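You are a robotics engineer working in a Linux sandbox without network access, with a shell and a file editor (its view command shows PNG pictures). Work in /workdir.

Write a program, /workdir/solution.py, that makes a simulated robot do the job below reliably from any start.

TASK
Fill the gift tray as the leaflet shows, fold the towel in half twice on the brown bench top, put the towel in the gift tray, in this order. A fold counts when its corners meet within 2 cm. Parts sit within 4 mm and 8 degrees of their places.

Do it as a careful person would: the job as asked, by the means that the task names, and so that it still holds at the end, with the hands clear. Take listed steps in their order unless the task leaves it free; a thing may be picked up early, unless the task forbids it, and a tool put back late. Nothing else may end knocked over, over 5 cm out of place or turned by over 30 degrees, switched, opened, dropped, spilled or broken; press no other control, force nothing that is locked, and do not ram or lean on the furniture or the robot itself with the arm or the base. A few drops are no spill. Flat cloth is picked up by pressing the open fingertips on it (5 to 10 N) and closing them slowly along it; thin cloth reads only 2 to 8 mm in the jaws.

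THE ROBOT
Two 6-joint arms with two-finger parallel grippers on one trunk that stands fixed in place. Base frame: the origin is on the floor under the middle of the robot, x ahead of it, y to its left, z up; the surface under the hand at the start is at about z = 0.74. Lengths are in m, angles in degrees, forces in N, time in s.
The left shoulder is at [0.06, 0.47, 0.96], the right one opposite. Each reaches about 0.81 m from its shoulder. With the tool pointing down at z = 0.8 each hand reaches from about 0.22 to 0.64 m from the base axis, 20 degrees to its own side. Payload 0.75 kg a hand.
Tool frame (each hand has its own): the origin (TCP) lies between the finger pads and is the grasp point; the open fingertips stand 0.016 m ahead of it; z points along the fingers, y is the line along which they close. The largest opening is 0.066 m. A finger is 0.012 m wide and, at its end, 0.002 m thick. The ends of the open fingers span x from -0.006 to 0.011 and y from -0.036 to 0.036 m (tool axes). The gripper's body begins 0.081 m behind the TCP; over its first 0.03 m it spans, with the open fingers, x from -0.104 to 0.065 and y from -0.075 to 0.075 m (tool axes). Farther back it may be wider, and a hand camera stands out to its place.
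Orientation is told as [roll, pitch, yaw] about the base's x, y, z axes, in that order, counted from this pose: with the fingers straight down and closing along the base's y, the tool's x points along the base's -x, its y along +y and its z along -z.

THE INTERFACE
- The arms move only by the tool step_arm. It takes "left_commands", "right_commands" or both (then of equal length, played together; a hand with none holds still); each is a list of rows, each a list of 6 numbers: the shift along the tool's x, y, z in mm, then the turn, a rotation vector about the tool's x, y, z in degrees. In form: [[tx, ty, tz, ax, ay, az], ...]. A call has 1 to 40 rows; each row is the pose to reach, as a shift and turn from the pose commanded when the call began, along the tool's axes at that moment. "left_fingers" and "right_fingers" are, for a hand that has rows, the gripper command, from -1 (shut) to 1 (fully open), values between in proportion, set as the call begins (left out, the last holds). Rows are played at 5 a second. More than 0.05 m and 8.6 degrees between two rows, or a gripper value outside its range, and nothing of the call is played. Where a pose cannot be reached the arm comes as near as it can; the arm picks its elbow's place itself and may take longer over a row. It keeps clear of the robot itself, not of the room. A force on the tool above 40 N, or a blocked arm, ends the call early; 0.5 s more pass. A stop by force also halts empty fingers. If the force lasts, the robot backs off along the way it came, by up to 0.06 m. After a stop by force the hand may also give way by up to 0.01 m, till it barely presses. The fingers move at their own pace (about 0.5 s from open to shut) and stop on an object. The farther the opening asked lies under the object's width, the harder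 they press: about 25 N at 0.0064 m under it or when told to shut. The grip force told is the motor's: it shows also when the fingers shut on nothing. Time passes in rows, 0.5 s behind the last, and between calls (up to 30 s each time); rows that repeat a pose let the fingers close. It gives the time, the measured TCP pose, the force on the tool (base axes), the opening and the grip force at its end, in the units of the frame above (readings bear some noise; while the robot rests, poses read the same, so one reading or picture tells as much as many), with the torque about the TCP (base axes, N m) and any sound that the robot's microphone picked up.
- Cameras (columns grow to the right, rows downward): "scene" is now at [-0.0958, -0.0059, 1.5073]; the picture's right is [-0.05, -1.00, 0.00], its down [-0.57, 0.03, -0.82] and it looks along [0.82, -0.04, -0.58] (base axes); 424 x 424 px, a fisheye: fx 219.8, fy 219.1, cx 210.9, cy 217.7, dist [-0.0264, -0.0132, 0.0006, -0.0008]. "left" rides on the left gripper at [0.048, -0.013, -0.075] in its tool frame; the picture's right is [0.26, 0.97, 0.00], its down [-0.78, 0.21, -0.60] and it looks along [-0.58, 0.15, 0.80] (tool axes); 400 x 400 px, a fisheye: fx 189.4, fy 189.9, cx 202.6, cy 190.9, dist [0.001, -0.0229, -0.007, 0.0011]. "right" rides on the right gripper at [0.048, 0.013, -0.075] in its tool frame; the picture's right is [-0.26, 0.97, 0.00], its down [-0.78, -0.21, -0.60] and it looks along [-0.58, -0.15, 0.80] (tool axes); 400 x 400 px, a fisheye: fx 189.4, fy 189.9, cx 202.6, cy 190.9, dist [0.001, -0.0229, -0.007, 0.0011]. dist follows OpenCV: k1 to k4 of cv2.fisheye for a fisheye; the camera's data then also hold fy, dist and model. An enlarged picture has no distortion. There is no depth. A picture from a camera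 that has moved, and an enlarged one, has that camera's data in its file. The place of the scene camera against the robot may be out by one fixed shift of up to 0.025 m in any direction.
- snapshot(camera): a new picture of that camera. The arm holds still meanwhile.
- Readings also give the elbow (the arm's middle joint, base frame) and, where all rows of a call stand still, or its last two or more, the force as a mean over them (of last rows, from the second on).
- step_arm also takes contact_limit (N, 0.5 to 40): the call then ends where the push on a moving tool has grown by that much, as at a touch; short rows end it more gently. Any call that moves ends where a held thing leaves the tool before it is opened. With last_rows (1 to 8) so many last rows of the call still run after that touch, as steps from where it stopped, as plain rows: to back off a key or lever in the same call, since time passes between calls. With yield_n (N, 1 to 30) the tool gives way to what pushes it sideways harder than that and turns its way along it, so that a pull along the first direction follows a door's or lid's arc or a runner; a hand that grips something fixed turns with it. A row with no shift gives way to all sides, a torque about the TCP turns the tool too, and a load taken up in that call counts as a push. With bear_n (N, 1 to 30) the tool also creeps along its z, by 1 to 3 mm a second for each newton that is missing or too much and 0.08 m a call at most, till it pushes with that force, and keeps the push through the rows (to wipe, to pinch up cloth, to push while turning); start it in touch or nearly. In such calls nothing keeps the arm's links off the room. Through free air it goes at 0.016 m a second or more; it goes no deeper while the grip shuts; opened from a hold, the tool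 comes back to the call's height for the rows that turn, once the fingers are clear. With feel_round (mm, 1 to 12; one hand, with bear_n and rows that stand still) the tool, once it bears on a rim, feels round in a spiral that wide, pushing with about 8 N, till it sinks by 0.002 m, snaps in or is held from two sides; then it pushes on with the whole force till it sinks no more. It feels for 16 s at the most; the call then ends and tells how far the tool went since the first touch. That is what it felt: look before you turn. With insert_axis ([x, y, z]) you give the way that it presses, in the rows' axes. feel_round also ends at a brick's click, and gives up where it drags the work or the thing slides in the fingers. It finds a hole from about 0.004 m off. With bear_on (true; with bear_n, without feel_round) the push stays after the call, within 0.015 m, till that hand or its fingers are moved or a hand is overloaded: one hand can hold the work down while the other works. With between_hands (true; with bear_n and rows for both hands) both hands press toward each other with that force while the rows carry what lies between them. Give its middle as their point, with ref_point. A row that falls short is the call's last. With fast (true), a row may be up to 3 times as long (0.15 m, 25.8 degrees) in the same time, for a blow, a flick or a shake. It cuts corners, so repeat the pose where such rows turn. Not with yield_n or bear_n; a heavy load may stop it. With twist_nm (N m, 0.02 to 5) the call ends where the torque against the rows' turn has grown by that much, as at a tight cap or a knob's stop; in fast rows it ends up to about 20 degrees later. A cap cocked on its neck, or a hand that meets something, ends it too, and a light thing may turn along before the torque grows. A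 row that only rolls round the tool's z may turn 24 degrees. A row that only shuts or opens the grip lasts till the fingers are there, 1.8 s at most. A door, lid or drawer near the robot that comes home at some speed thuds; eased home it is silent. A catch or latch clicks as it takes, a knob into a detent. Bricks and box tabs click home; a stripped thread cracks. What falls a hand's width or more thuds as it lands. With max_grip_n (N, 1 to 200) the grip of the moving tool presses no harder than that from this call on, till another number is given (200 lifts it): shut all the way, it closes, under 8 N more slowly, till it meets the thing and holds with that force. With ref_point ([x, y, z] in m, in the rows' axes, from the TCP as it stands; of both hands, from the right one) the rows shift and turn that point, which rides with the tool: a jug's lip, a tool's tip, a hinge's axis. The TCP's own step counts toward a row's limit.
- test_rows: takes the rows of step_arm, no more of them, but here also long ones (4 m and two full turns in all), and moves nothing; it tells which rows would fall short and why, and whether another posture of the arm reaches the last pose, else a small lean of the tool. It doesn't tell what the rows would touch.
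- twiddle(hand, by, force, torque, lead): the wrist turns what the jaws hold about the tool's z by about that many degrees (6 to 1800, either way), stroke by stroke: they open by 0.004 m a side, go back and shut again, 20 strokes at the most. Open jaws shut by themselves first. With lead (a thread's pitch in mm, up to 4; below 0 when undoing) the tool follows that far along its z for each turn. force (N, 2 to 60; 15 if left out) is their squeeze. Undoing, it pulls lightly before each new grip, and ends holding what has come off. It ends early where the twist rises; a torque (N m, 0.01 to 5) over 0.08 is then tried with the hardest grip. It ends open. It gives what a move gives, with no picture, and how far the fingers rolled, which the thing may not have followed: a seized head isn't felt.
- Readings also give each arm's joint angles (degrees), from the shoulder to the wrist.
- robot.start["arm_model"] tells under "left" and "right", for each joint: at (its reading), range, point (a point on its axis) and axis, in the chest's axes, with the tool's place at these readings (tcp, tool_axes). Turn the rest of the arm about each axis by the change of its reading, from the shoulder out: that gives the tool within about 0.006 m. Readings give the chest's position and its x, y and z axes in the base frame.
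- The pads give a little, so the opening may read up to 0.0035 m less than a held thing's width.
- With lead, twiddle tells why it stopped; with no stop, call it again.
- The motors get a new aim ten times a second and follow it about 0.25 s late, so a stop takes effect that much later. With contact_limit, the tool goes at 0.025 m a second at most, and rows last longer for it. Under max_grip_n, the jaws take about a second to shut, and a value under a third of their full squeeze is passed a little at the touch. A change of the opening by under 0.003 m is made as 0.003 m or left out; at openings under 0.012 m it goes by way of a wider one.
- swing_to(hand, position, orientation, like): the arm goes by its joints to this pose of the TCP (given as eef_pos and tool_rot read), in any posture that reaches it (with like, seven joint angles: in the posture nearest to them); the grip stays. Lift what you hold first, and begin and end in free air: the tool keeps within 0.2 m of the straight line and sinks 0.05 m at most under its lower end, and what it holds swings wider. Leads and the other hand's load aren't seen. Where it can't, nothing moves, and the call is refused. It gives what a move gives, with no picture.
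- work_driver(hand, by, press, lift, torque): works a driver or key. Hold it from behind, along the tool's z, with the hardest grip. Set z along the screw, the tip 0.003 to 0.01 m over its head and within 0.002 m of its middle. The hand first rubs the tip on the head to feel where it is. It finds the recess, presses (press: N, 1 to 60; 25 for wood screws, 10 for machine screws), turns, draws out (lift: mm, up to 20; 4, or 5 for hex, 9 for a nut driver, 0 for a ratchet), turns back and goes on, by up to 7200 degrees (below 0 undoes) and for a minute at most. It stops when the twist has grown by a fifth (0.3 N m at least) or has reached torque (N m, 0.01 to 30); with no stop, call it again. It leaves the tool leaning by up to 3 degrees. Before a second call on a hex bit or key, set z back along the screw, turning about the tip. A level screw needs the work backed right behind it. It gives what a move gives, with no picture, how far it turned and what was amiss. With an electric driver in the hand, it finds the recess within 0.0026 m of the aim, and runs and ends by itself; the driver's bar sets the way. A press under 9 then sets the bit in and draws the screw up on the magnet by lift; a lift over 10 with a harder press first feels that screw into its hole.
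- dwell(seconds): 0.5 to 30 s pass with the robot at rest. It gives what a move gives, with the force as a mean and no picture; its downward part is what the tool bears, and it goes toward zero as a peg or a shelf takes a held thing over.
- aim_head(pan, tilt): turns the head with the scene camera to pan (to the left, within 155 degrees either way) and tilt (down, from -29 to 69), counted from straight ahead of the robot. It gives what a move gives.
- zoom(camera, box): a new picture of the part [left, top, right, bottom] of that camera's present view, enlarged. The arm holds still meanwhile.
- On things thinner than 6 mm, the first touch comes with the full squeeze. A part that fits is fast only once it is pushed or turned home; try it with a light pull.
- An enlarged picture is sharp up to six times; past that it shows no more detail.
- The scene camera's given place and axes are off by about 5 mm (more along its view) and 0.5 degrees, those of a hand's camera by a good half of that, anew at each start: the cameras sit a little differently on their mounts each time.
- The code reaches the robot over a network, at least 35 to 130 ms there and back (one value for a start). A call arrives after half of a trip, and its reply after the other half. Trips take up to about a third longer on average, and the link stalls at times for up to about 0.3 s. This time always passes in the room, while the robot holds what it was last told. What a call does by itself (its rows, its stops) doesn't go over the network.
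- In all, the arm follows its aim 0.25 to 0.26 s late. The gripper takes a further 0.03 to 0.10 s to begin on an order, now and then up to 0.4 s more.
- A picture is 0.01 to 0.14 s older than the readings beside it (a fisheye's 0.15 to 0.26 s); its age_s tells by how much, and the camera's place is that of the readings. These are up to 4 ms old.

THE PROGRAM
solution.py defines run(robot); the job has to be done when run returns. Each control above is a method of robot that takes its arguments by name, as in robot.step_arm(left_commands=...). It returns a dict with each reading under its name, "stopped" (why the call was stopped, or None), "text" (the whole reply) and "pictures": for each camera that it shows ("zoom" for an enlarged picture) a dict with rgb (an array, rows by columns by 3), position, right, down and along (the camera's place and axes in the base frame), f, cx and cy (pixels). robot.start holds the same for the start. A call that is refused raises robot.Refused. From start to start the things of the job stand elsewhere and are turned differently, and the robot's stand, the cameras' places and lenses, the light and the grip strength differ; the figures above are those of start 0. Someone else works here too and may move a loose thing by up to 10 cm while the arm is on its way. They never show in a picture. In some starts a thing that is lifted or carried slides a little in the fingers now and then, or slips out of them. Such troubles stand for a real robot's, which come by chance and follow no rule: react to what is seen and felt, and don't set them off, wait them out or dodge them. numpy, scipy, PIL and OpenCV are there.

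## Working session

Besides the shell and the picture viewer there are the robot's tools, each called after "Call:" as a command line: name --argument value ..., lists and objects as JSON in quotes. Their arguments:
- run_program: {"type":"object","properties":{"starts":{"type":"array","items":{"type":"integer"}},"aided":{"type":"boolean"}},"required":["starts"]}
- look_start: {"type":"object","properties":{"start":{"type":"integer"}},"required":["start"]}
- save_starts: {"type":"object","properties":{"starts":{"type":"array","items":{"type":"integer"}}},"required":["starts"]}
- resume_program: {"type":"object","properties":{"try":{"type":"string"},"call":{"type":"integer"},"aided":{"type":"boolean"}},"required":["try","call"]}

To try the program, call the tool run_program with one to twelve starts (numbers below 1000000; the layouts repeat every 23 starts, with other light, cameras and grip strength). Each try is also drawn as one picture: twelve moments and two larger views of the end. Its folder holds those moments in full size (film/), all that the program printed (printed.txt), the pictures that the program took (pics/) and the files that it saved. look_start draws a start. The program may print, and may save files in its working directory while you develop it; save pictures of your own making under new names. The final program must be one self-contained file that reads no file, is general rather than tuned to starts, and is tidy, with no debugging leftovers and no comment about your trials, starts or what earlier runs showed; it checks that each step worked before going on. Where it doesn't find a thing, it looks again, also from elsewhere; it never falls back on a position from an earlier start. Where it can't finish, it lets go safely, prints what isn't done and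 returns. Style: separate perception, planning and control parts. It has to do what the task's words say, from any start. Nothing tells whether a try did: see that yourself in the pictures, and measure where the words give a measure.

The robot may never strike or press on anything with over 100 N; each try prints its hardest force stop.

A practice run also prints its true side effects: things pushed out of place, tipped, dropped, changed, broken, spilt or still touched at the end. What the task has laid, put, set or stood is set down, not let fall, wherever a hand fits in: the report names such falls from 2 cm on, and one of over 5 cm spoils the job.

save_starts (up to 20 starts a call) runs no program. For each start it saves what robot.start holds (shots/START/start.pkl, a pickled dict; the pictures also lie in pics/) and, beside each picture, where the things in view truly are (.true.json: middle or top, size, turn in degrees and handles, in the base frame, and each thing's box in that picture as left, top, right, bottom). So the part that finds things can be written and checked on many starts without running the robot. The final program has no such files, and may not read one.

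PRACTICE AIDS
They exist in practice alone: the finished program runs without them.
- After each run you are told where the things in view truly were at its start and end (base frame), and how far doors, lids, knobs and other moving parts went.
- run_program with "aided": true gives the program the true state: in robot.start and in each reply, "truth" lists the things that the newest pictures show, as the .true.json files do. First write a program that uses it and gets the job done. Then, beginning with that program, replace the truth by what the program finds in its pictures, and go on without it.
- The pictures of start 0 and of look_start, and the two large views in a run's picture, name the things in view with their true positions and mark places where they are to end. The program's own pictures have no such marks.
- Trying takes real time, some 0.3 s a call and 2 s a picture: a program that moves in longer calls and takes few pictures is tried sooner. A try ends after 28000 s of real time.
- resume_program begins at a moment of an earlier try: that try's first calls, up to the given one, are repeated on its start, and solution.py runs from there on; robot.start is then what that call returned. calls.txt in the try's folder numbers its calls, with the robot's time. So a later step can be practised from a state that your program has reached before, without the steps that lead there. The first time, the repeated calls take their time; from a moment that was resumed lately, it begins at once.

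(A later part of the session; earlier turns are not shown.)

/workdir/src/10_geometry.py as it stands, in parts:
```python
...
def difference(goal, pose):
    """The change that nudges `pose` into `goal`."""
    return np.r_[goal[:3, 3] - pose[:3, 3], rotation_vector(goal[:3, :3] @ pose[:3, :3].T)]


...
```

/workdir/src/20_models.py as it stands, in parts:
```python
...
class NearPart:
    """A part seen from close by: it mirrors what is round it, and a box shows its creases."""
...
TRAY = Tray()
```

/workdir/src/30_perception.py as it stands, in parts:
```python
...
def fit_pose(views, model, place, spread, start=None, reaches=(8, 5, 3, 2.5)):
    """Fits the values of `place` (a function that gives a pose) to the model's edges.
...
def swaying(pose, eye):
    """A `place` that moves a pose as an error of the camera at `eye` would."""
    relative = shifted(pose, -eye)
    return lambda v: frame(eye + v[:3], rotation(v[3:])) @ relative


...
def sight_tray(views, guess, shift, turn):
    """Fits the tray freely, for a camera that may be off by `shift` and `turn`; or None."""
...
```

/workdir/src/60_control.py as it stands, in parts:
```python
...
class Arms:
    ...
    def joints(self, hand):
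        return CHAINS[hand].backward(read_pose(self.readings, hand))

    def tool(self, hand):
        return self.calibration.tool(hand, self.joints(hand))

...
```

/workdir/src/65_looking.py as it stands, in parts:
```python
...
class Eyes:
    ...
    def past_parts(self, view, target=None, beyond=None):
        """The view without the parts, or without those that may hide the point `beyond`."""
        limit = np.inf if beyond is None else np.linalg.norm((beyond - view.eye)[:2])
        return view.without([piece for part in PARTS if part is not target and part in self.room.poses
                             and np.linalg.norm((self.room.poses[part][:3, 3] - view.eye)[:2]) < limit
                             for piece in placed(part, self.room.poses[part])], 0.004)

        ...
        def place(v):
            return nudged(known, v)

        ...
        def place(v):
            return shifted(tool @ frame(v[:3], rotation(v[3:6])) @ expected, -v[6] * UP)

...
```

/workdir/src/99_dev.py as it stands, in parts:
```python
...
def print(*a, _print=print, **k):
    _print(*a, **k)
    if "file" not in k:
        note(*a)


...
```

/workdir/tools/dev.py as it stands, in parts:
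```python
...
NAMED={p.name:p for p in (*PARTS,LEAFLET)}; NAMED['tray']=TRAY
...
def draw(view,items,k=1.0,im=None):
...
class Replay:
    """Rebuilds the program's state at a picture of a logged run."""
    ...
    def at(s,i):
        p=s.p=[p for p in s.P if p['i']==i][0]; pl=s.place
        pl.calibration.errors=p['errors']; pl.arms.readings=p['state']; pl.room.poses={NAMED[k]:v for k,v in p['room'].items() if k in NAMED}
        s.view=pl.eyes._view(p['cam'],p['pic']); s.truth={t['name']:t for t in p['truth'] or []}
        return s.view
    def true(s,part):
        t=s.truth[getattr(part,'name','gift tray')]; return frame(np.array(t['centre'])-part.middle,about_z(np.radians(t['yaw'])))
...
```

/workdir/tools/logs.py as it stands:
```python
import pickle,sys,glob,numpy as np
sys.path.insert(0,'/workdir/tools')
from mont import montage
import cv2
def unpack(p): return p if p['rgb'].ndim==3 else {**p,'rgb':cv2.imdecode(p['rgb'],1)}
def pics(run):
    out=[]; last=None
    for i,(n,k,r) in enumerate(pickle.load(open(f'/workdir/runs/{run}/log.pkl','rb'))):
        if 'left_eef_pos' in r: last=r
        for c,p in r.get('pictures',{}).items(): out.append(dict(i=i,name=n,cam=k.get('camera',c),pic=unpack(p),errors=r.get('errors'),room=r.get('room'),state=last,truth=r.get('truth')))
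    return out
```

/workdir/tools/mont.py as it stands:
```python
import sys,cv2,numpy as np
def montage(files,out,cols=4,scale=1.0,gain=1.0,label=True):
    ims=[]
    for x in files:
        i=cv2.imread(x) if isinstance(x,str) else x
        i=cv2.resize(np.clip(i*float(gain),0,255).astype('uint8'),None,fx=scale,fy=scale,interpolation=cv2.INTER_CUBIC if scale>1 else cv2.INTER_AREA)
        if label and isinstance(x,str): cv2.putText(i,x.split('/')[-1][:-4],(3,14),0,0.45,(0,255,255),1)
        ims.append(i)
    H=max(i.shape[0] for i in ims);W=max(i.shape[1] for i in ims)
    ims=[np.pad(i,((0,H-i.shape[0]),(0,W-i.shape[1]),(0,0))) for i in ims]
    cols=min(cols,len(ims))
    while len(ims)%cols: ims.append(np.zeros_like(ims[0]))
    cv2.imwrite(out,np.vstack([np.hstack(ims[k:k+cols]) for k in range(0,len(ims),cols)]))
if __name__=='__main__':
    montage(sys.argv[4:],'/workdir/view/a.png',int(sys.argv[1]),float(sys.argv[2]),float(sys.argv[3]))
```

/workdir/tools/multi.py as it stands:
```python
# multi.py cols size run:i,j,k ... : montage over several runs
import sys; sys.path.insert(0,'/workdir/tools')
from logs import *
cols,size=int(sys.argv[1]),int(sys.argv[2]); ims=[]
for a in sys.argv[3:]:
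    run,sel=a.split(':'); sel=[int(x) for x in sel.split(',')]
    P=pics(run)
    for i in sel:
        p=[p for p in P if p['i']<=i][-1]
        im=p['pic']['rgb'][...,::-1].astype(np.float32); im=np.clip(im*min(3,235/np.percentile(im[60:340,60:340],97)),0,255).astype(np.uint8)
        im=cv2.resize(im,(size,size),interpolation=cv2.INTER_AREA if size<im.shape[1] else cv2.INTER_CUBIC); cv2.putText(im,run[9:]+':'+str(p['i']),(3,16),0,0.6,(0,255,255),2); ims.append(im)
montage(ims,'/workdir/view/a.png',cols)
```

View /workdir/view/a.png

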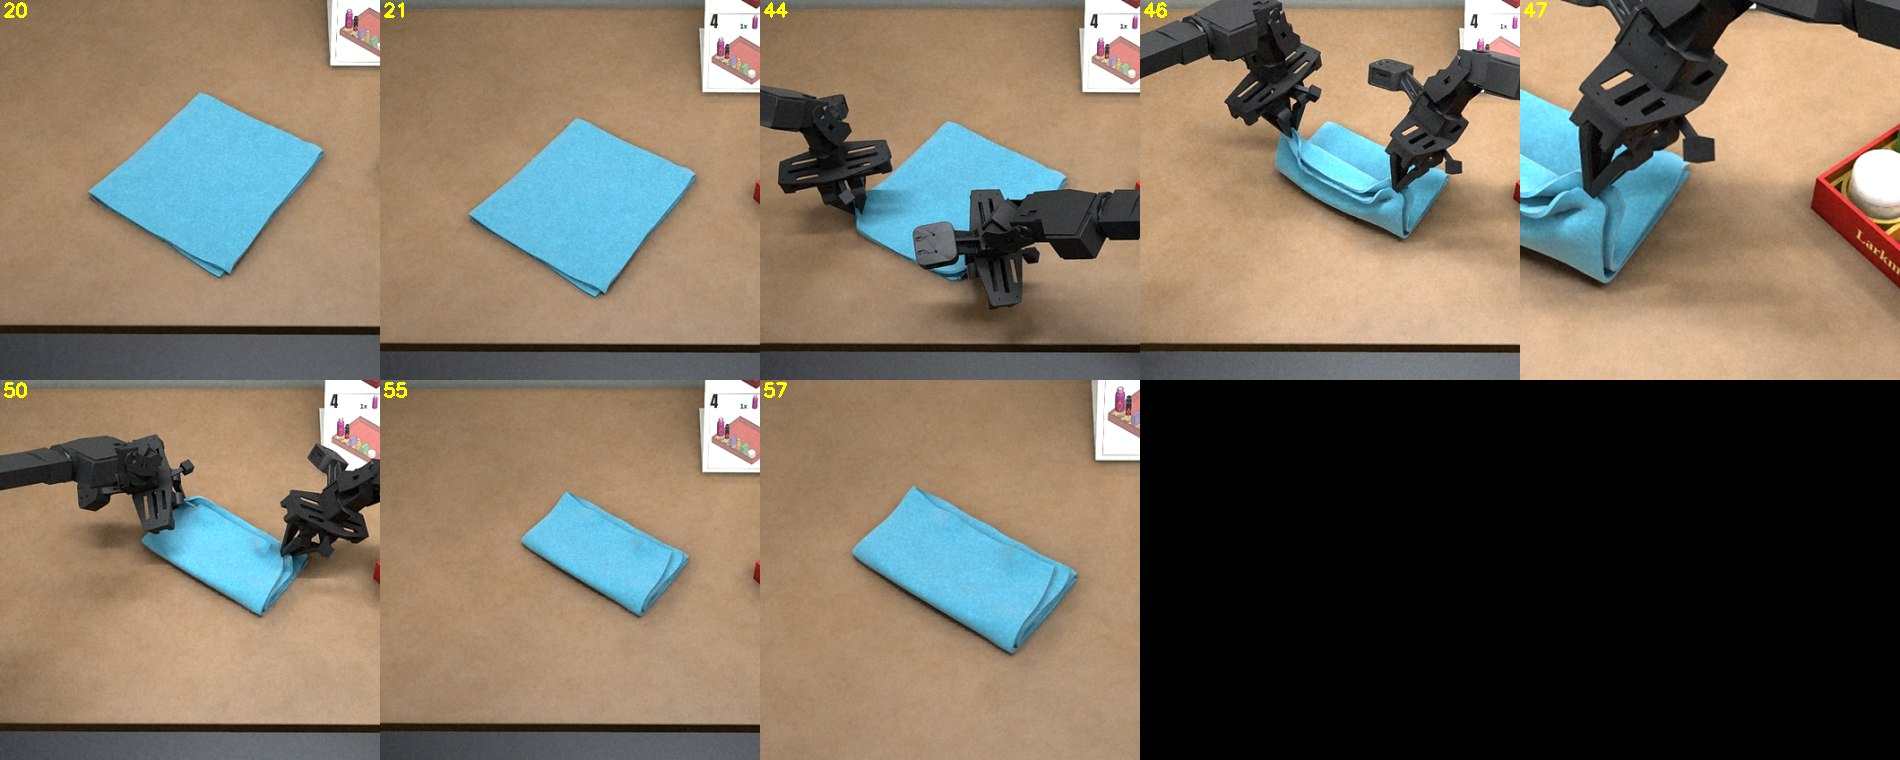

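```bash
cd /workdir && for k in 6 16 21; do echo == $k; tail -n 14 runs/069_start$k/notes.txt | grep -v "sink" | cut -c1-220 | tail -n 8; done; cat tools/ol.py
```

```text
== 6
[175 321s]   feel -0.002 [ 0.3 -0.1 -1.  -5.   0.4  3.6] 14.2 4.6
[175 321s]    true in seat conditioner bottle [1.  1.1 0. ]  tilt 0
[178 325s] seated conditioner bottle 85 106 [-0.7 -0.8  0.3 -0.   0.2  0. ]
[178 325s]    true in seat conditioner bottle [1.  1.1 0. ]  tilt 0
[181 330s]    towel [[261, 330, 27], [369, 286, 3], [527, 227, 3], [339, 105, 3]]
[181 330s] hems []
[181 330s] Traceback (most recent call last): | line 2765, in run | line 2617, in run | line 2606, in run | line 2537, in fold_once | line 2498, in take_hem | <run_path>.Setback: no short edge of the towel lies open
[181 330s] real 360.584 cpu 15.4374
== 16
[214 374s]   feel -0.002 [ 1.1 -0.   0.9  3.  -6.1  2.9] 12.1 2.9
[214 374s]    true in seat conditioner bottle [0.6 1.4 0. ]  tilt 0
[217 378s] seated conditioner bottle 92 98 [ 0.6  0.1 -0.3  5.4 -0.9 -0.3]
[217 378s]    true in seat conditioner bottle [0.6 1.4 0. ]  tilt 0
[220 385s]    towel [[350, 345, 3], [478, 296, 3], [623, 212, 3], [414, 121, 3]]
[220 385s] hems []
[220 385s] Traceback (most recent call last): | line 2765, in run | line 2617, in run | line 2606, in run | line 2537, in fold_once | line 2498, in take_hem | <run_path>.Setback: no short edge of the towel lies open
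[220 385s] real 402.1885 cpu 20.006
== 21
[283 553s] corner left [343.4 521.7] -60 [(array([533.4, 208.1]), 110, 30), (array([417.1, 519.5]), -126, 8), (array([356.1, 526.5]), -68, 3)]
[287 562s]   pressed left 1.9901 [ 0.  -2.6 -1.9] tilt 9.8377 reach 6.2599
[288 564s]   pinched left 0.0044
[292 580s]   at [(6, 0.0029, [265, 11, 19])]
[294 587s]    towel [[263, 18, 33], [287, 157, 4], [524, 340, 3], [452, 93, 3]]
[294 587s] corner right [ 456.1 -126.8] 90 []
[294 587s] Traceback (most recent call last): | line 2765, in run | line 2617, in run | line 2606, in run | line 2537, in fold_once | line 2505, in take_hem | line 2482, in approach | line 2429, in found | <run_path>.Set
[294 587s] real 625.4571 cpu 28.1988
# ol.py run i,j,k [height]: outlines over the pictures
exec(open('/workdir/tools/dev.py').read())
R=Replay(sys.argv[1]); ims=[]; h=float(sys.argv[3]) if len(sys.argv)>3 else 0.004
idx=[int(x) for x in sys.argv[2].split(',')]
k=1.3 if len(idx)<7 else 0.95
for i in idx:
    v=R.at(i); im=show(v,k*400/v.size[0],95); o=Outline(v,h); kk=k*400/v.size[0]
    for p,s in zip(o.points[::2],o.sure[::2]): dot(im,v.project(p+h*UP),kk,(0,255,0) if s else (0,0,255))
    if 'towel' in R.truth:
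        for p in R.truth['towel']['own_corners']: dot(im,v.project(np.array(p)),kk,(255,0,255),36)
    for c in o.corners(): dot(im,v.project(c.point+h*UP),kk,(0,255,255),36)
    cv2.putText(im,str(i),(3,16),0,0.6,(0,255,255),2); ims.append(im)
montage(ims,'/workdir/view/a.png',3 if len(idx)<7 else 4)
```

```bash
cd /workdir && python3 tools/multi.py 4 470 069_start6:181 069_start16:220 069_start21:281,283,294 069_start10:0 2>&1 | tail -3; grep -n "towel \[" runs/069_start21/notes.txt | head; grep -n "hems" runs/069_start*/notes.txt | cut -c1-200
```

```text
295:[281 543s]    towel [[353, 523, 3], [425, 412, 3], [507, 255, 3], [285, 289, 3]]
297:[283 553s]    towel [[353, 523, 3], [425, 412, 3], [507, 255, 3], [285, 289, 3]]
305:[294 587s]    towel [[263, 18, 33], [287, 157, 4], [524, 340, 3], [452, 93, 3]]
runs/069_start0/notes.txt:249:[230 427s] hems [(array([342.2,  89.7]), array([575.2, 180.1]), 0.25, 111), (array([283.5, 322.5]), array([342.2,  89.7]), 0.24, 14)]
runs/069_start10/notes.txt:239:[228 425s] hems [(array([273.6, 144.8]), array([522.7, 167.7]), 0.25, 95), (array([271.8, 379.6]), array([273.6, 144.8]), 0.235, 0)]
runs/069_start12/notes.txt:245:[224 392s] hems [(array([216.7, 232.7]), array([459.9, 219. ]), 0.244, 87), (array([255.4, 475.6]), array([216.7, 232.7]), 0.246, -9)]
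runs/069_start13/notes.txt:249:[229 421s] hems [(array([411.7, 217.5]), array([658.4, 186.5]), 0.249, 83)]
runs/069_start16/notes.txt:237:[220 385s] hems []
runs/069_start18/notes.txt:250:[233 399s] hems [(array([312.1, 118.4]), array([524.8, 221.7]), 0.236, 116), (array([245.3, 324.7]), array([312.1, 118.4]), 0.217, 18)]
runs/069_start21/notes.txt:296:[281 543s] hems [(array([343.4, 521.7]), array([280.1, 287.6]), 0.242, -15), (array([280.1, 287.6]), array([520. , 257.6]), 0.242, 83)]
runs/069_start3/notes.txt:227:[207 388s] hems [(array([372.6, 185.7]), array([616.3, 248.2]), 0.252, 104)]
runs/069_start4/notes.txt:245:[223 395s] hems [(array([320. , 165.6]), array([565.9, 203. ]), 0.249, 99), (array([314.3, 410. ]), array([320. , 165.6]), 0.244, 1), (array([552.2, 292.3]), array([385. 
runs/069_start6/notes.txt:204:[181 330s] hems []
runs/069_start8/notes.txt:217:[195 334s] hems [(array([384.2,  16.4]), array([618. ,  44.5]), 0.236, 97), (array([378. , 271.1]), array([384.2,  16.4]), 0.255, 1)]
```

View /workdir/view/a.png

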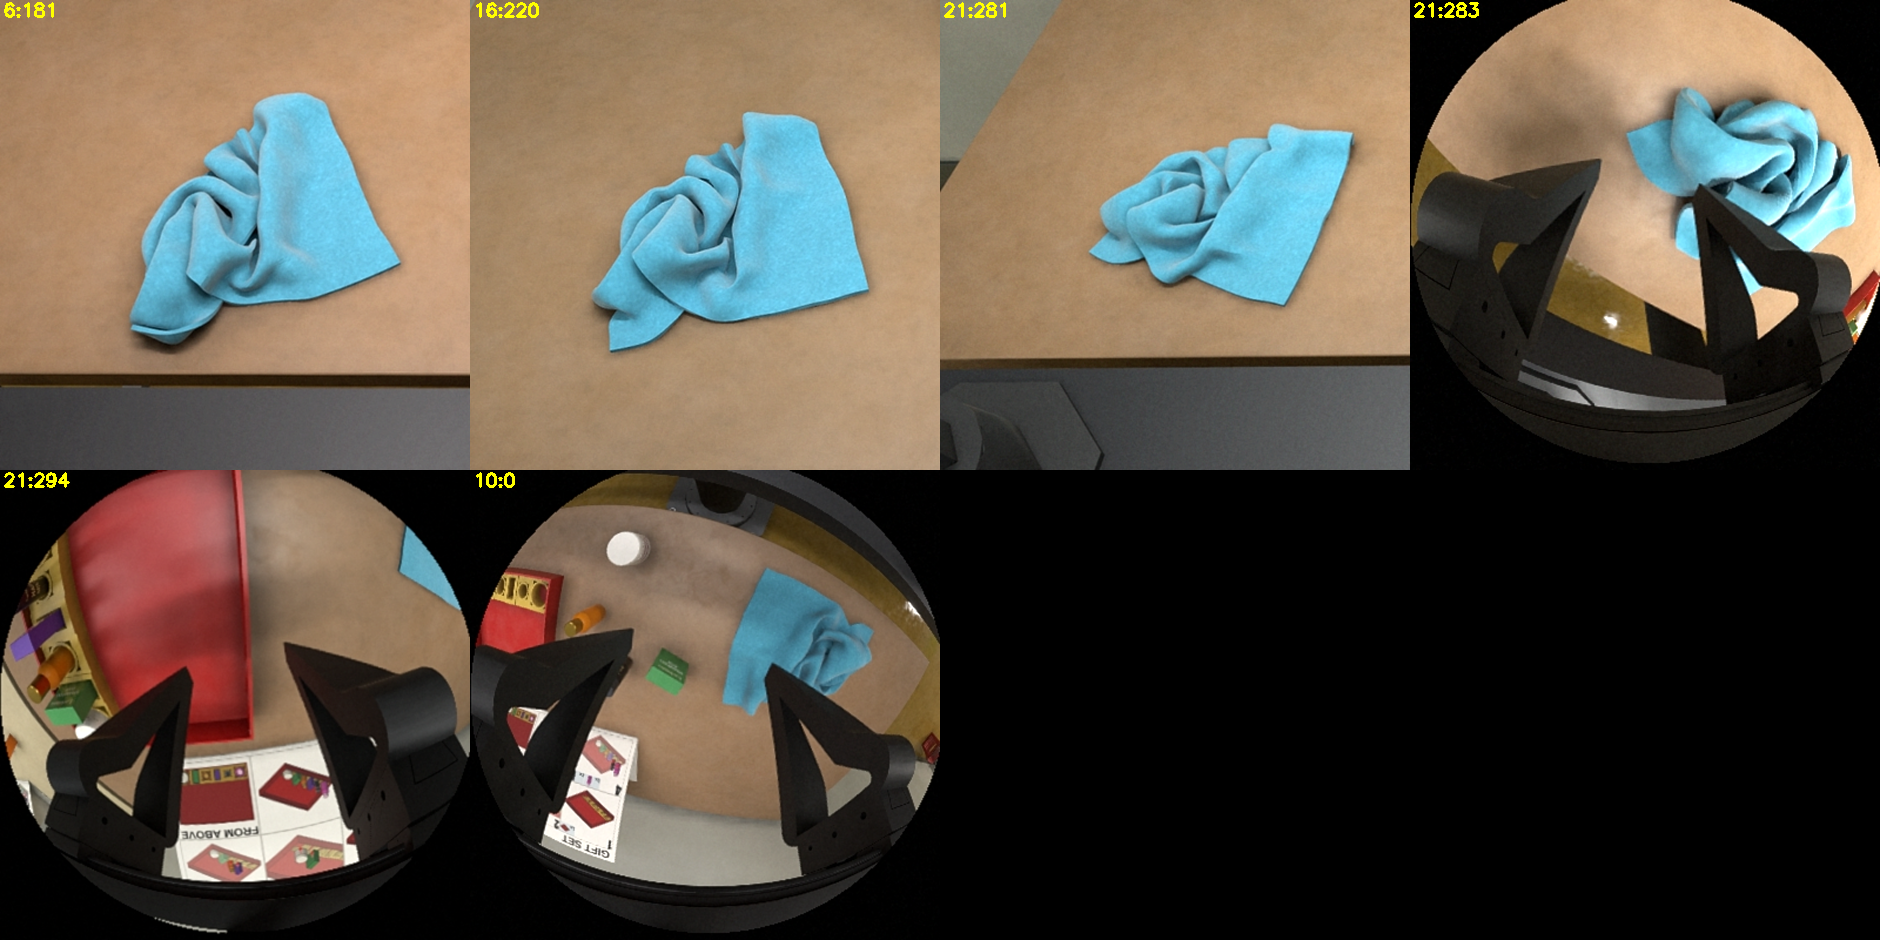

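```bash
cd /workdir && tail -n 4 runs/069_start4/notes.txt | cut -c1-250; grep -v "sink\|feel" runs/069_start1/notes.txt | awk -F'[][ ]' '$2>=105 && $2<=140' | cut -c1-200 | head -40; grep -n "^def spot_tray" -A42 src/30_perception.py; grep -n "^def sight_tray" -A22 src/30_perception.py; grep -n "^def shows_colour" -A14 src/30_perception.py
```

```text
[294 569s] SHAPE [355.8  58.5 376.9 -81.2 681.3   0.5 491.7 215.5] [141.3 315.1 286.7 207.6]
[294 569s]    GAPS 14 23 | 12 34 13 24 [178, 8, 234, 61, 237, 56] open 0.31 top 0.799
[300 569s] Traceback (most recent call last): | line 2765, in run | line 2617, in run | line 2608, in run | line 2574, in deliver | line 2071, in find_tray | <run_path>.Setback: the gift tray is not to be seen
[300 569s] real 767.8816 cpu 27.5777
[105 233s] held hair mist bottle [(72, 88), (65, 93), (65, 93), (65, 93)] [ 0.  -0.1 -0.  -0.1 -0.   0.   0. ]
[105 233s]    truth-est hair mist bottle [ 0.4 -1.  -0.3]  tilt 1
[110 241s]    true in seat hair mist bottle [300.1 -43.2  -4. ]  tilt 0
[113 245s] follow hair mist bottle 109 129 [ 3.1  1.2  0.2 -2.  -5.5  0. ]
[113 245s]    truth-est hair mist bottle [-0.1 -2.2  0. ]  tilt 0
[114 245s] PLAN conditioner bottle left False 2.6363 40.0
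[117 263s] follow conditioner bottle 37 173 [ 19.7 -16.8   1.7   3.6   2.8  -0. ]
[117 263s] Setback: the conditioner bottle is not where it was.
[124 272s] found hair mask jar 127 127 [366.5 117.4]
[124 272s] found hair tie box 139 142 [343.5 -63.9]
[124 272s] found hair oil bottle 124 128 [343.7  35.4]
[124 272s] found conditioner bottle 176 176 [607.5  67. ]
[124 272s] found shampoo bar box 92 133 [432.9  16.3]
[126 272s] found hair mist bottle 128 134 [ 546.  -478.5]
[127 272s] PLAN conditioner bottle left False 2.6373 40.0
[129 285s] follow conditioner bottle 21 170 [ 7.3 -8.9  1.9  3.3  1.1 -0. ]
[129 285s] Setback: the conditioner bottle is not where it was.
[136 294s] found hair mask jar 126 127 [366.5 117.4]
[136 294s] found hair tie box 139 142 [343.5 -63.9]
[136 294s] found hair oil bottle 124 128 [343.8  35.4]
[136 294s] found conditioner bottle 176 176 [607.6  67. ]
[136 294s] found shampoo bar box 91 133 [432.9  16.3]
[138 294s] found hair mist bottle 128 134 [ 546.  -478.5]
[139 294s] PLAN conditioner bottle left False 2.6376 40.0
283:def spot_tray(view):
284-    """The tray's rough pose from its colours, or None."""
285-    patches = blobs(view, "red")
286-    if not patches:
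287-        return None
288-    middle = view.on_level(patches[0][1], BENCH_Z + 0.02) * [1.0, 1.0, 0.0] + BENCH_Z * UP
289-    best = None
290-    for yaw in np.radians(np.arange(0, 360, 45)):
291-        place = standing_at(frame(middle - 0.02 * heading(yaw), about_z(yaw)))
292-        spread = np.array([0.025, 0.025, 0.3])
293-        fit = fit_pose([view], TRAY, place, spread, search_pose(view, TRAY, place, spread), (4, 3))
294-        if best is None or fit.matched > best.matched:
295-            best = fit
296-    return best.pose
297-
298-
299-def sight_tray(views, guess, shift, turn):
300-    """Fits the tray freely, for a camera that may be off by `shift` and `turn`; or None."""
301-    place = swaying(guess, views[0].eye)
302-    spread = np.repeat([shift, turn], 3)
303-    fit = fit_pose(views, TRAY, place, spread, reaches=(6, 4, 3, 2.5, 2.5))
304-    for seed in range(4):
305-        if fit.support > 0.82:
306-            break
307-        other = fit_pose(views, TRAY, place, spread,
308-                         search_pose(views[0], TRAY, place, spread, seed), (10, 8, 6, 4, 3, 2.5, 2.5))
309-        fit = max(fit, other, key=lambda each: each.matched)
310-    return fit if fit.support > 0.66 and fit.matched > 50 else None
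311-
312-
313-def spot_leaflet(view):
314-    """The pose of the leaflet's sheet, or None."""
315-    spread = np.array([0.05, 0.08, 0.12])
316-    fits = []
317-    for y in np.arange(-0.45, 0.2, 0.15):
318-        place = standing_at(frame([0.72, y, BENCH_Z], about_y(LEAFLET.LEAN)))
319-        fits.append(fit_pose([view], LEAFLET, place, spread,
320-                             search_pose(view, LEAFLET, place, spread), (6, 4, 3)))
321-    best = max(fits, key=lambda fit: fit.matched)
322-    return best.pose if best.support > 0.4 else None
323-
324-
325-def column_scores(view, part, spots):
299:def sight_tray(views, guess, shift, turn):
300-    """Fits the tray freely, for a camera that may be off by `shift` and `turn`; or None."""
301-    place = swaying(guess, views[0].eye)
302-    spread = np.repeat([shift, turn], 3)
303-    fit = fit_pose(views, TRAY, place, spread, reaches=(6, 4, 3, 2.5, 2.5))
304-    for seed in range(4):
305-        if fit.support > 0.82:
306-            break
307-        other = fit_pose(views, TRAY, place, spread,
308-                         search_pose(views[0], TRAY, place, spread, seed), (10, 8, 6, 4, 3, 2.5, 2.5))
309-        fit = max(fit, other, key=lambda each: each.matched)
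310-    return fit if fit.support > 0.66 and fit.matched > 50 else None
311-
312-
313-def spot_leaflet(view):
314-    """The pose of the leaflet's sheet, or None."""
315-    spread = np.array([0.05, 0.08, 0.12])
316-    fits = []
317-    for y in np.arange(-0.45, 0.2, 0.15):
318-        place = standing_at(frame([0.72, y, BENCH_Z], about_y(LEAFLET.LEAN)))
319-        fits.append(fit_pose([view], LEAFLET, place, spread,
320-                             search_pose(view, LEAFLET, place, spread), (6, 4, 3)))
321-    best = max(fits, key=lambda fit: fit.matched)
249:def shows_colour(view, part, pose):
250-    """Whether the view has the part's colour where the part would be at this pose."""
251-    cover = view.cover(placed(part, pose)) & (view.open > 0)
252-    return cover.sum() > 20 and view.colour(part.colour)[cover].mean() > 0.3
253-
254-
255-def blobs(view, colour):
256-    """The patches of a colour as (area, middle pixel), largest first."""
257-    mask = np.uint8(view.colour(colour) * view.open > 0.5)
258-    mask = cv2.morphologyEx(cv2.morphologyEx(mask, cv2.MORPH_CLOSE, disc(1)),
259-                            cv2.MORPH_OPEN, disc(1 + view.focal[0] // 500))
260-    _, _, stats, middles = cv2.connectedComponentsWithStats(mask)
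261-    return sorted(zip(stats[1:, cv2.CC_STAT_AREA], middles[1:]), key=lambda blob: -blob[0])
262-
263-
```

```bash
cd /workdir && cat > /tmp/t3.py <<'EOF'
exec(open('/workdir/tools/dev.py').read())
ims=[]
R=Replay('069_start4')
for i in (295,296):
    v=R.at(i); e=R.place.eyes; vv=e.past_parts(v)
    tp=R.true(TRAY); 
    f=sight_tray([vv],R.place.room.poses[TRAY],0.015,0.015); 
    g=fit_pose([vv],TRAY,swaying(tp,v.eye),np.repeat([0.015,0.015],3),reaches=(6,4,3,2.5,2.5))
    print(i,R.p['name'],f and (f.matched,f.expected),g.matched,g.expected, difference(R.place.room.poses[TRAY],tp)*1000)
    ims.append(draw(vv,[(TRAY,g.pose)],600/v.size[0]))
R=Replay('069_start1')
for i in (117,):
    v=R.at(i); part=NAMED['conditioner bottle']; known=R.place.room.poses[part]
    vv=R.place.eyes.past_parts(v,part,known[:3,3])
    print(difference(known,R.true(part))*1000, R.place.arms.tool('left')[:3,3], np.degrees(R.place.arms.joints('left')))
    ims.append(draw(vv,[(NearPart(part),known)],1.5))
montage(ims,'/workdir/view/a.png',3)
EOF
python3 /tmp/t3.py; grep "calib\|survey\|sight" runs/069_start1/notes.txt | cut -c1-200; grep -B3 "in the way" runs/069_start1/notes.txt runs/069_start10/notes.txt runs/069_start16/notes.txt | cut -c1-170 | head -40
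```

```text
[9 13s] sight right (571, 598, array([-17.3,  -1.8,  -6.4, -27.7, -50.9,  98.3]))
[11 18s] sight right (450, 467, array([-1.9, -0.2,  0.8, -8.2, -3.1, -2.1]))
[13 27s] sight right (646, 662, array([-1.6, -0.5, -0.8,  0.3, -4.3,  1. ]))
[15 34s] sight right (548, 581, array([ 1.6,  0.3,  1.2,  0.3, -0.5,  0.5]))
[17 38s] sight right (430, 465, array([-0.4,  0.6, -0.1, -0.1, -1.2, -1.8]))
[19 40s] sight right (478, 546, array([ 3.3,  0.8,  0.7, -4. ,  4.8,  2.6]))
[23 55s] sight left (434, 519, array([13.5, 10.1, -4.6, 63.2, 83.5, 43.4]))
[25 60s] sight left (412, 492, array([ 0.3,  0.5, -0.8, -1.8, -5.3,  5.1]))
[27 67s] sight left (421, 491, array([ 2.9, -2.8,  2. ,  8.2,  7.6, -3.1]))
[29 71s] sight left (348, 434, array([-0.5, -3.7,  4.3, -2.7,  3.2, -7.3]))
[32 80s] survey [6, 4] [ 0.6 -0.5  0.   0.   0.  -0. ]
[34 80s] calib left [ 1.  -0.1  0.5 -1.1 -6.3 -1.7 -9.9  6.8 -0.7 -0.5 -2.1 -0.5 -0.1  0.   0. ]
[34 80s] calib right [-1.  -0.2  0.2  2.8  1.7  4.1  6.5  1.3  0.4 -0.4 -1.1 -2.1  0.1 -0.   0. ]
[34 80s] calib scene [-12.4   1.2   5.4   5.    3.9  -0.2]
[34 80s] calib tray [-14.2   4.6  -0. ]
runs/069_start1/notes.txt-[39 96s]   sink 0.016 [ 2.2 -1.6  5.6 -7.7 -7.7  3.1]
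runs/069_start1/notes.txt-[40 98s]   sink 0.006 [  5.5  -1.2  14.9  -8.6 -25.   -3. ]
runs/069_start1/notes.txt-[41 100s]   sink 0.0 [ 10.2  -1.2  21.3 -25.  -43.   -1.9]
runs/069_start1/notes.txt:[41 100s] Setback: something is in the way to the hair tie box.
--
runs/069_start10/notes.txt-[179 339s]   sink 0.016 [-0.3 -0.2 -1.4  0.2  6.2 -0.4]
runs/069_start10/notes.txt-[180 341s]   sink 0.006 [-1.1 -0.7 -5.5 -1.6  9.1 -3. ]
runs/069_start10/notes.txt-[181 342s]   sink 0.0 [-1.4 -1.7 -8.4 -4.8  5.2  3. ]
runs/069_start10/notes.txt:[181 342s] Setback: something is in the way to the conditioner bottle.
--
runs/069_start10/notes.txt-[193 366s]   sink 0.016 [-0.7 -1.1 -6.1 -0.7  3.4 -1. ]
runs/069_start10/notes.txt-[194 367s]   sink 0.006 [ 0.6 -0.1  0.7 -3.9 -0.9 -2.9]
runs/069_start10/notes.txt-[195 369s]   sink 0.0 [-1.8 -1.4 -8.1 -4.3  3.1 -1. ]
runs/069_start10/notes.txt:[195 369s] Setback: something is in the way to the conditioner bottle.
--
runs/069_start16/notes.txt-[160 290s]   sink 0.016 [-0.4 -0.8 -9.4 -5.3  8.1 -0.1]
runs/069_start16/notes.txt-[161 291s]   sink 0.006 [-0.2 -1.1 -0.6 -5.6  2.1  0.9]
runs/069_start16/notes.txt-[162 292s]   sink 0.0 [-3.  -1.6 -8.6 -3.6 12.9  0.6]
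runs/069_start16/notes.txt:[162 292s] Setback: something is in the way to the hair mist bottle.Traceback (most recent call last):
  File "/tmp/t3.py", line 6, in <module>
    tp=R.true(TRAY);
  File "<string>", line 42, in true
KeyError: 'centre'
```

View /workdir/view/a.png

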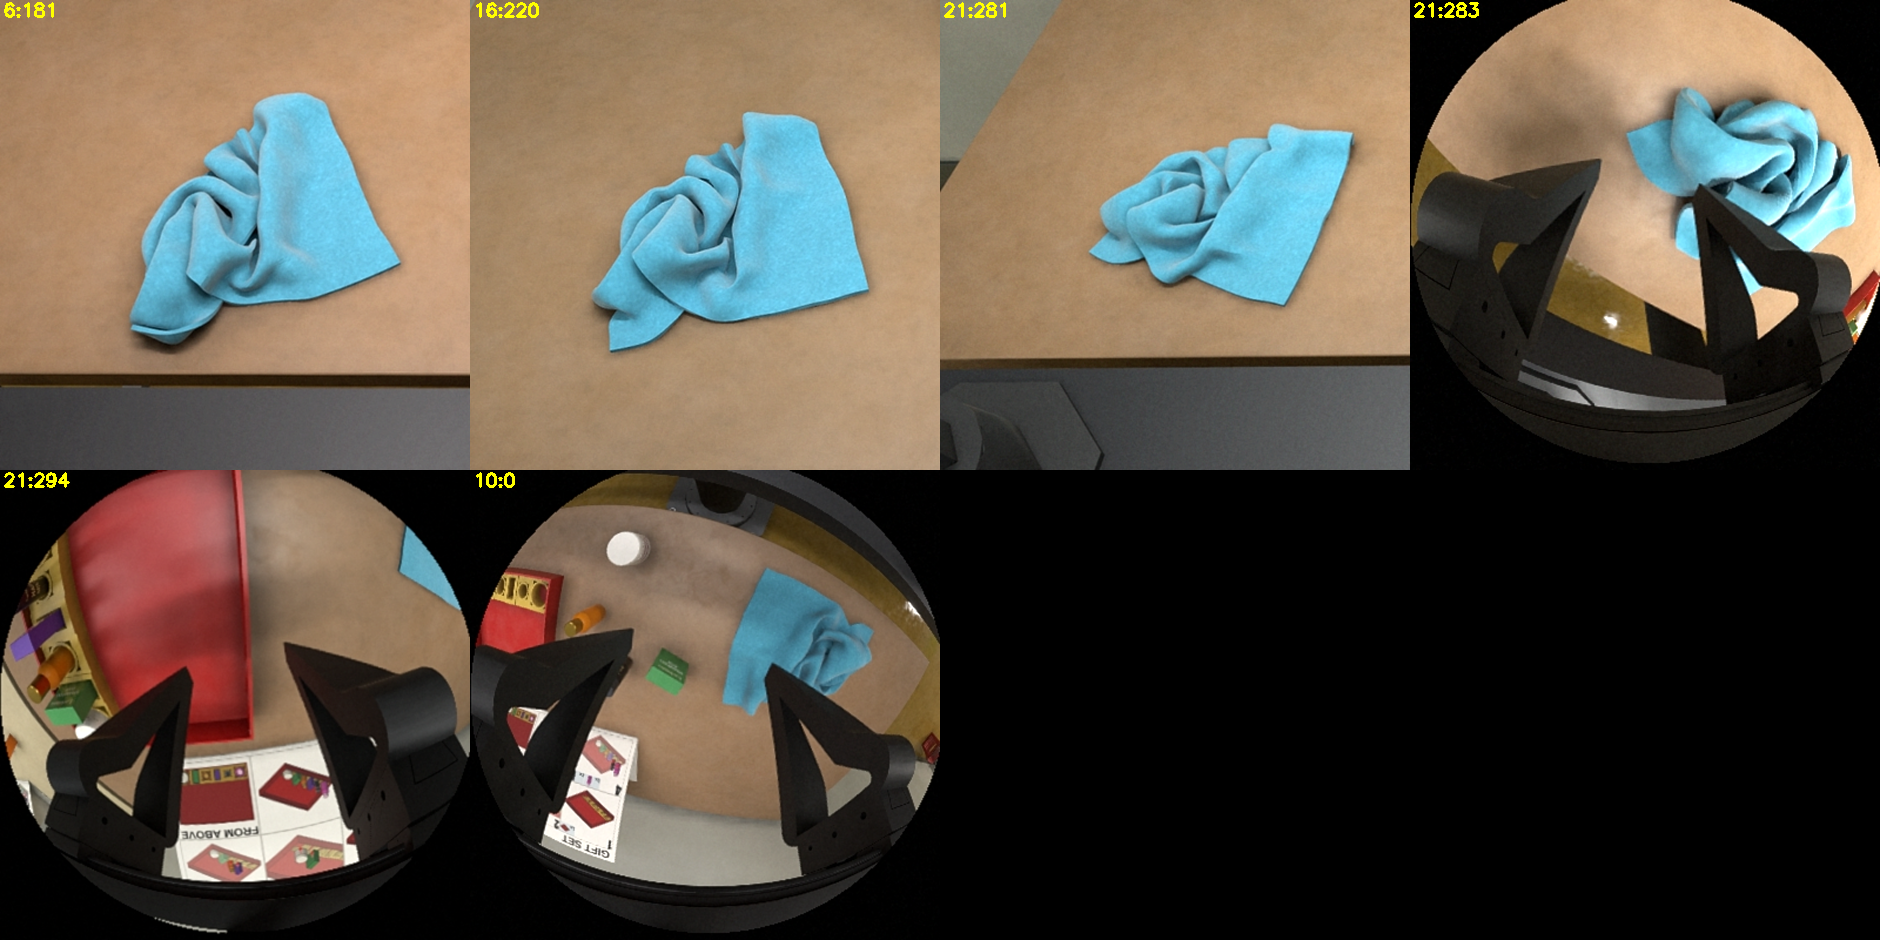

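```bash
cd /workdir && sed -i "s/s.truth={t\['name'\]:t for t in p\['truth'\] or \[\]}/s.truth={t['name']:t for t in p['truth'] or [] if 'centre' in t}/" tools/dev.py && python3 /tmp/t3.py
```

```text
295 snapshot (182, 226) 183 227 [-0.5 -2.2  0.   0.   0.  -3.6]
296 zoom None 238 238 [ -58.2  -49.4    0.     0.     0.  3132.7]
[    1.4     3.      0.      0.      0.  -1483.5] [0.6 0.1 0.9] [36.9 48.7 51.3 -7.  46.3 13.9]
```

View /workdir/view/a.png

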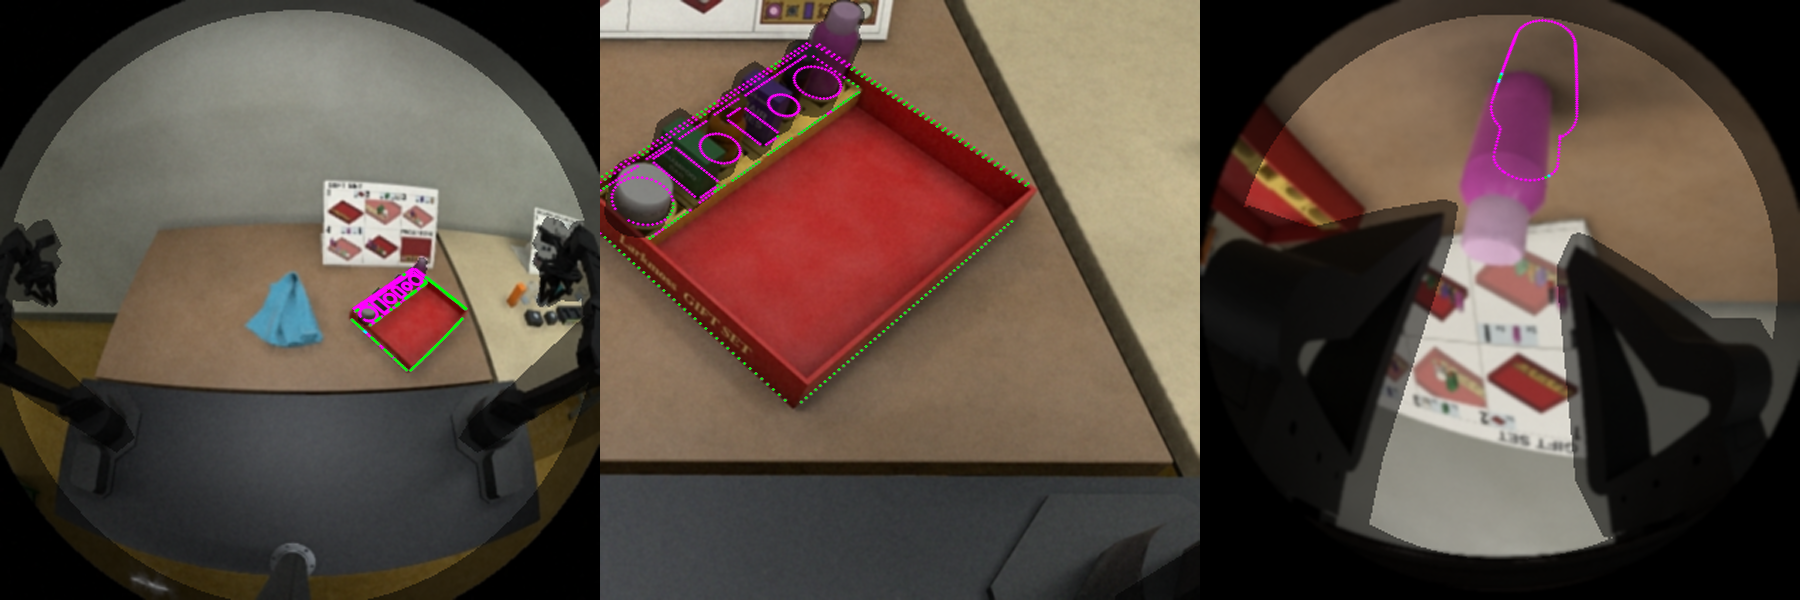

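```bash
cd /workdir && grep -v "sink\|feel" runs/069_start1/notes.txt | awk -F'[][ ]' '$2>=34 && $2<=114' | grep "PLAN\|follow\|Setback\|truth-est" | cut -c1-150 | head -44; cat src/35_calibration.py; grep -n "^def plan_tray_views" -A32 src/50_planning.py
```

```text
[34 80s]    truth-est tray [-1.3 -2.2  0. ] 0.4 tilt 0
[34 80s]    truth-est shampoo bar box [-2.  -3.2  0. ] 0.0 tilt 0
[34 80s]    truth-est hair mask jar [-2.5 -3.4  0. ]  tilt 0
[34 80s]    truth-est hair tie box [-3.  -2.8  0. ] 0.9 tilt 0
[34 80s]    truth-est hair oil bottle [-2.2 -2.2 -0.5]  tilt 0
[34 80s]    truth-est hair mist bottle [-2.6 -2.5  0. ]  tilt 0
[34 80s]    truth-est conditioner bottle [-1.5 -3.   0. ]  tilt 0
[35 80s] PLAN hair tie box left False 0.9015 15.0
[37 92s] follow hair tie box 73 127 [ 15.  -13.3   5.9 -10.9   4.9  73.6]
[37 92s]    truth-est hair tie box [-18.1  10.   -5.9] -3.3 tilt 0
[41 100s] Setback: something is in the way to the hair tie box.
[49 110s] PLAN hair tie box left False 0.9086 15.0
[51 121s] follow hair tie box 126 148 [ 3.1 -1.2 -0.8  6.4 -4.1 18.7]
[51 121s]    truth-est hair tie box [-5.4 -1.5  0.8] -1.4 tilt 0
[58 133s]    truth-est hair tie box [-4.5 -1.1  0.2] 0.8 tilt 1
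[60 138s]    truth-est hair tie box [-1.8 -3.9 -0. ] 0.9 tilt 0
[69 151s] follow hair tie box 112 148 [ 2.7 -3.4 -1.6  0.6 -6.3 26.4]
[69 151s]    truth-est hair tie box [-2.7 -4.6  0. ] -0.5 tilt 0
[70 151s] PLAN hair oil bottle left False 1.2328 30.0
[72 158s] follow hair oil bottle 118 132 [ 4.  -3.7  0.8 -1.1 -2.9  0. ]
[72 158s]    truth-est hair oil bottle [-6.1  1.5 -1.3]  tilt 0
[79 170s]    truth-est hair oil bottle [-6.1  1.8 -1.4]  tilt 1
[81 175s]    truth-est hair oil bottle [-0.3 -5.6 -1.8]  tilt 1
[89 188s] follow hair oil bottle 122 131 [ 1.9 -3.2  0.4 -0.6 -3.1 -0. ]
[89 188s]    truth-est hair oil bottle [-0.9 -4.8 -0.5]  tilt 0
[90 188s] PLAN hair mist bottle right False 2.4464 50.0
[95 210s] follow hair mist bottle 108 133 [-1.5  0.5 -0.2  1.7 -0.  -0. ]
[95 210s]    truth-est hair mist bottle [-1.1 -2.9  0.2]  tilt 0
[102 222s]    truth-est hair mist bottle [-0.5 -2.9 -0.2]  tilt 1
[105 233s]    truth-est hair mist bottle [ 0.4 -1.  -0.3]  tilt 1
[113 245s] follow hair mist bottle 109 129 [ 3.1  1.2  0.2 -2.  -5.5  0. ]
[113 245s]    truth-est hair mist bottle [-0.1 -2.2  0. ]  tilt 0
[114 245s] PLAN conditioner bottle left False 2.6363 40.0


# ======================================================================================
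# Perception: where the arms and cameras truly are
# ======================================================================================

class Calibration:
    """The errors of both arms and all cameras, found from their views of the tray."""

    # joint offsets, shift of the arm's base, shift and turn of its camera
    ARM_SPREAD = np.r_[np.radians([1.5, 1.0, 1.0, 3.0, 3.0, 3.0]), [0.006] * 3,
                       [0.003, 0.003, 0.004], np.radians([0.3] * 3)]
    SCENE_SPREAD = np.r_[[0.015] * 3, np.radians([0.5] * 3)]
    SPREADS = {"left": ARM_SPREAD, "right": ARM_SPREAD, "scene": SCENE_SPREAD,
               "tray": np.array([0.05, 0.05, 0.2])}
    VIEW_ERROR = np.r_[[0.0007] * 3, np.radians([0.15] * 3)]
    POSTURES = np.radians([[0, 20, 100, 0, 60, 0], [50, 40, 70, 0, 60, 50]])

    def __init__(self, mounts):
        self.mounts = mounts
        self.errors = {name: np.zeros(len(spread)) for name, spread in self.SPREADS.items()}
        self.sightings = []
        self.tray_guess = None

    def tool(self, hand, joints):
        """The true tool pose at these joint readings."""
        error = self.errors[hand]
        return shifted(CHAINS[hand].forward(joints + error[:6]), error[6:9])

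    def joints(self, hand, tool):
        """The joint readings at this true tool pose."""
        error = self.errors[hand]
        return CHAINS[hand].backward(shifted(tool, -error[6:9])) - error[:6]

    def mount(self, hand):
        return nudged(self.mounts[hand], self.errors[hand][9:])

    def camera(self, name, reported):
        """The true pose of a camera whose pose is reported so."""
        if name == "scene":
            return nudged(reported, self.errors[name])
        joints = CHAINS[name].backward(reported @ inverse(self.mounts[name]))
        return self.tool(name, joints) @ self.mount(name)

    @property
    def tray(self):
        return standing_at(self.tray_guess)(self.errors["tray"])

    def restart(self, tray_guess):
        self.sightings, self.tray_guess = [], tray_guess
        self.errors["tray"] = np.zeros(3)

    def add(self, camera, view, fit):
        """Takes in a free fit of the tray (see sight_tray) to a camera's view."""
        doubt = 4 * np.linalg.inv(fit.information + np.eye(6)) + np.diag(self.VIEW_ERROR ** 2)
        self.sightings.append((camera, view.reported, inverse(fit.pose) @ view.pose,
                               np.linalg.inv(np.linalg.cholesky(doubt))))
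        names = ["tray", *{sighting[0]: None for sighting in self.sightings}]
        spread = np.concatenate([self.SPREADS[name] for name in names])
        cuts = np.cumsum([len(self.SPREADS[name]) for name in names])[:-1]

        def misses(scaled):
            self.errors.update(zip(names, np.split(scaled * spread, cuts)))
            seen = [weight @ difference(self.camera(name, reported), self.tray @ relative)
                    for name, reported, relative, weight in self.sightings]
            tips = [(self.tool(hand, q) - CHAINS[hand].forward(q))[:3, 3] / 0.007
                    for hand in HANDS if hand in names for q in self.POSTURES]
            return np.concatenate([scaled, *tips, *(miss / (1 + miss @ miss / 40) ** 0.25
                                                    for miss in seen)])

        start = np.concatenate([self.errors[name] for name in names]) / spread
        misses(least_squares(misses, start, max_nfev=6).x)
113:def plan_tray_views(room, hand, tray):
114-    """Tool poses, as different as may be, from which a hand's camera sees the tray."""
115-    middle = apply(tray, TRAY.middle)
116-    toward = bearing(middle - CHAINS[hand].shoulder)
117-    mount = room.calibration.mount(hand)
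118-    sight = unit([-0.35, 0.08 * SIDE[hand], 0.93])
119-    wishes = ((0, 0, 0), (0, 5, 85), (0, 5, -85), (40, 30, -30), (-40, 30, 30), (0, 35, 0))
120-    if hand == "left":
121-        wishes = ((0, 30, 0), (0, 45, 60), (0, 45, -60), (-25, 20, 10))
122-    poses = []
123-    for swing, tilt, spin in np.radians(wishes):
124-        for distance, lean in itertools.product((0.27, 0.32, 0.38, 0.45, 0.53), (0.0, 0.2, 0.4)):
125-            axes = tool_axes(toward + swing, tilt + lean, spin)
126-            pose = frame(middle - axes @ (distance * sight + mount[:3, 3]), axes)
127-            joints = room.calibration.joints(hand, pose)
128-            if room.reach(hand, pose) > 0.1 and room.arm_gap(
129-                    hand, joints, gripper_points(FULL_OPENING)) > 0.039:
130-                poses.append(pose)
131-                break
132-    return poses
133-
134-
135-@dataclass
136-class Transfer:
137-    """One way to carry a part. `grip` is the tool's pose in its frame as the jaws close."""
138-    part: Part
139-    hand: str
140-    grip: np.ndarray
141-    goal: np.ndarray
142-    cost: float
143-    final: bool = False
144-
145-
```

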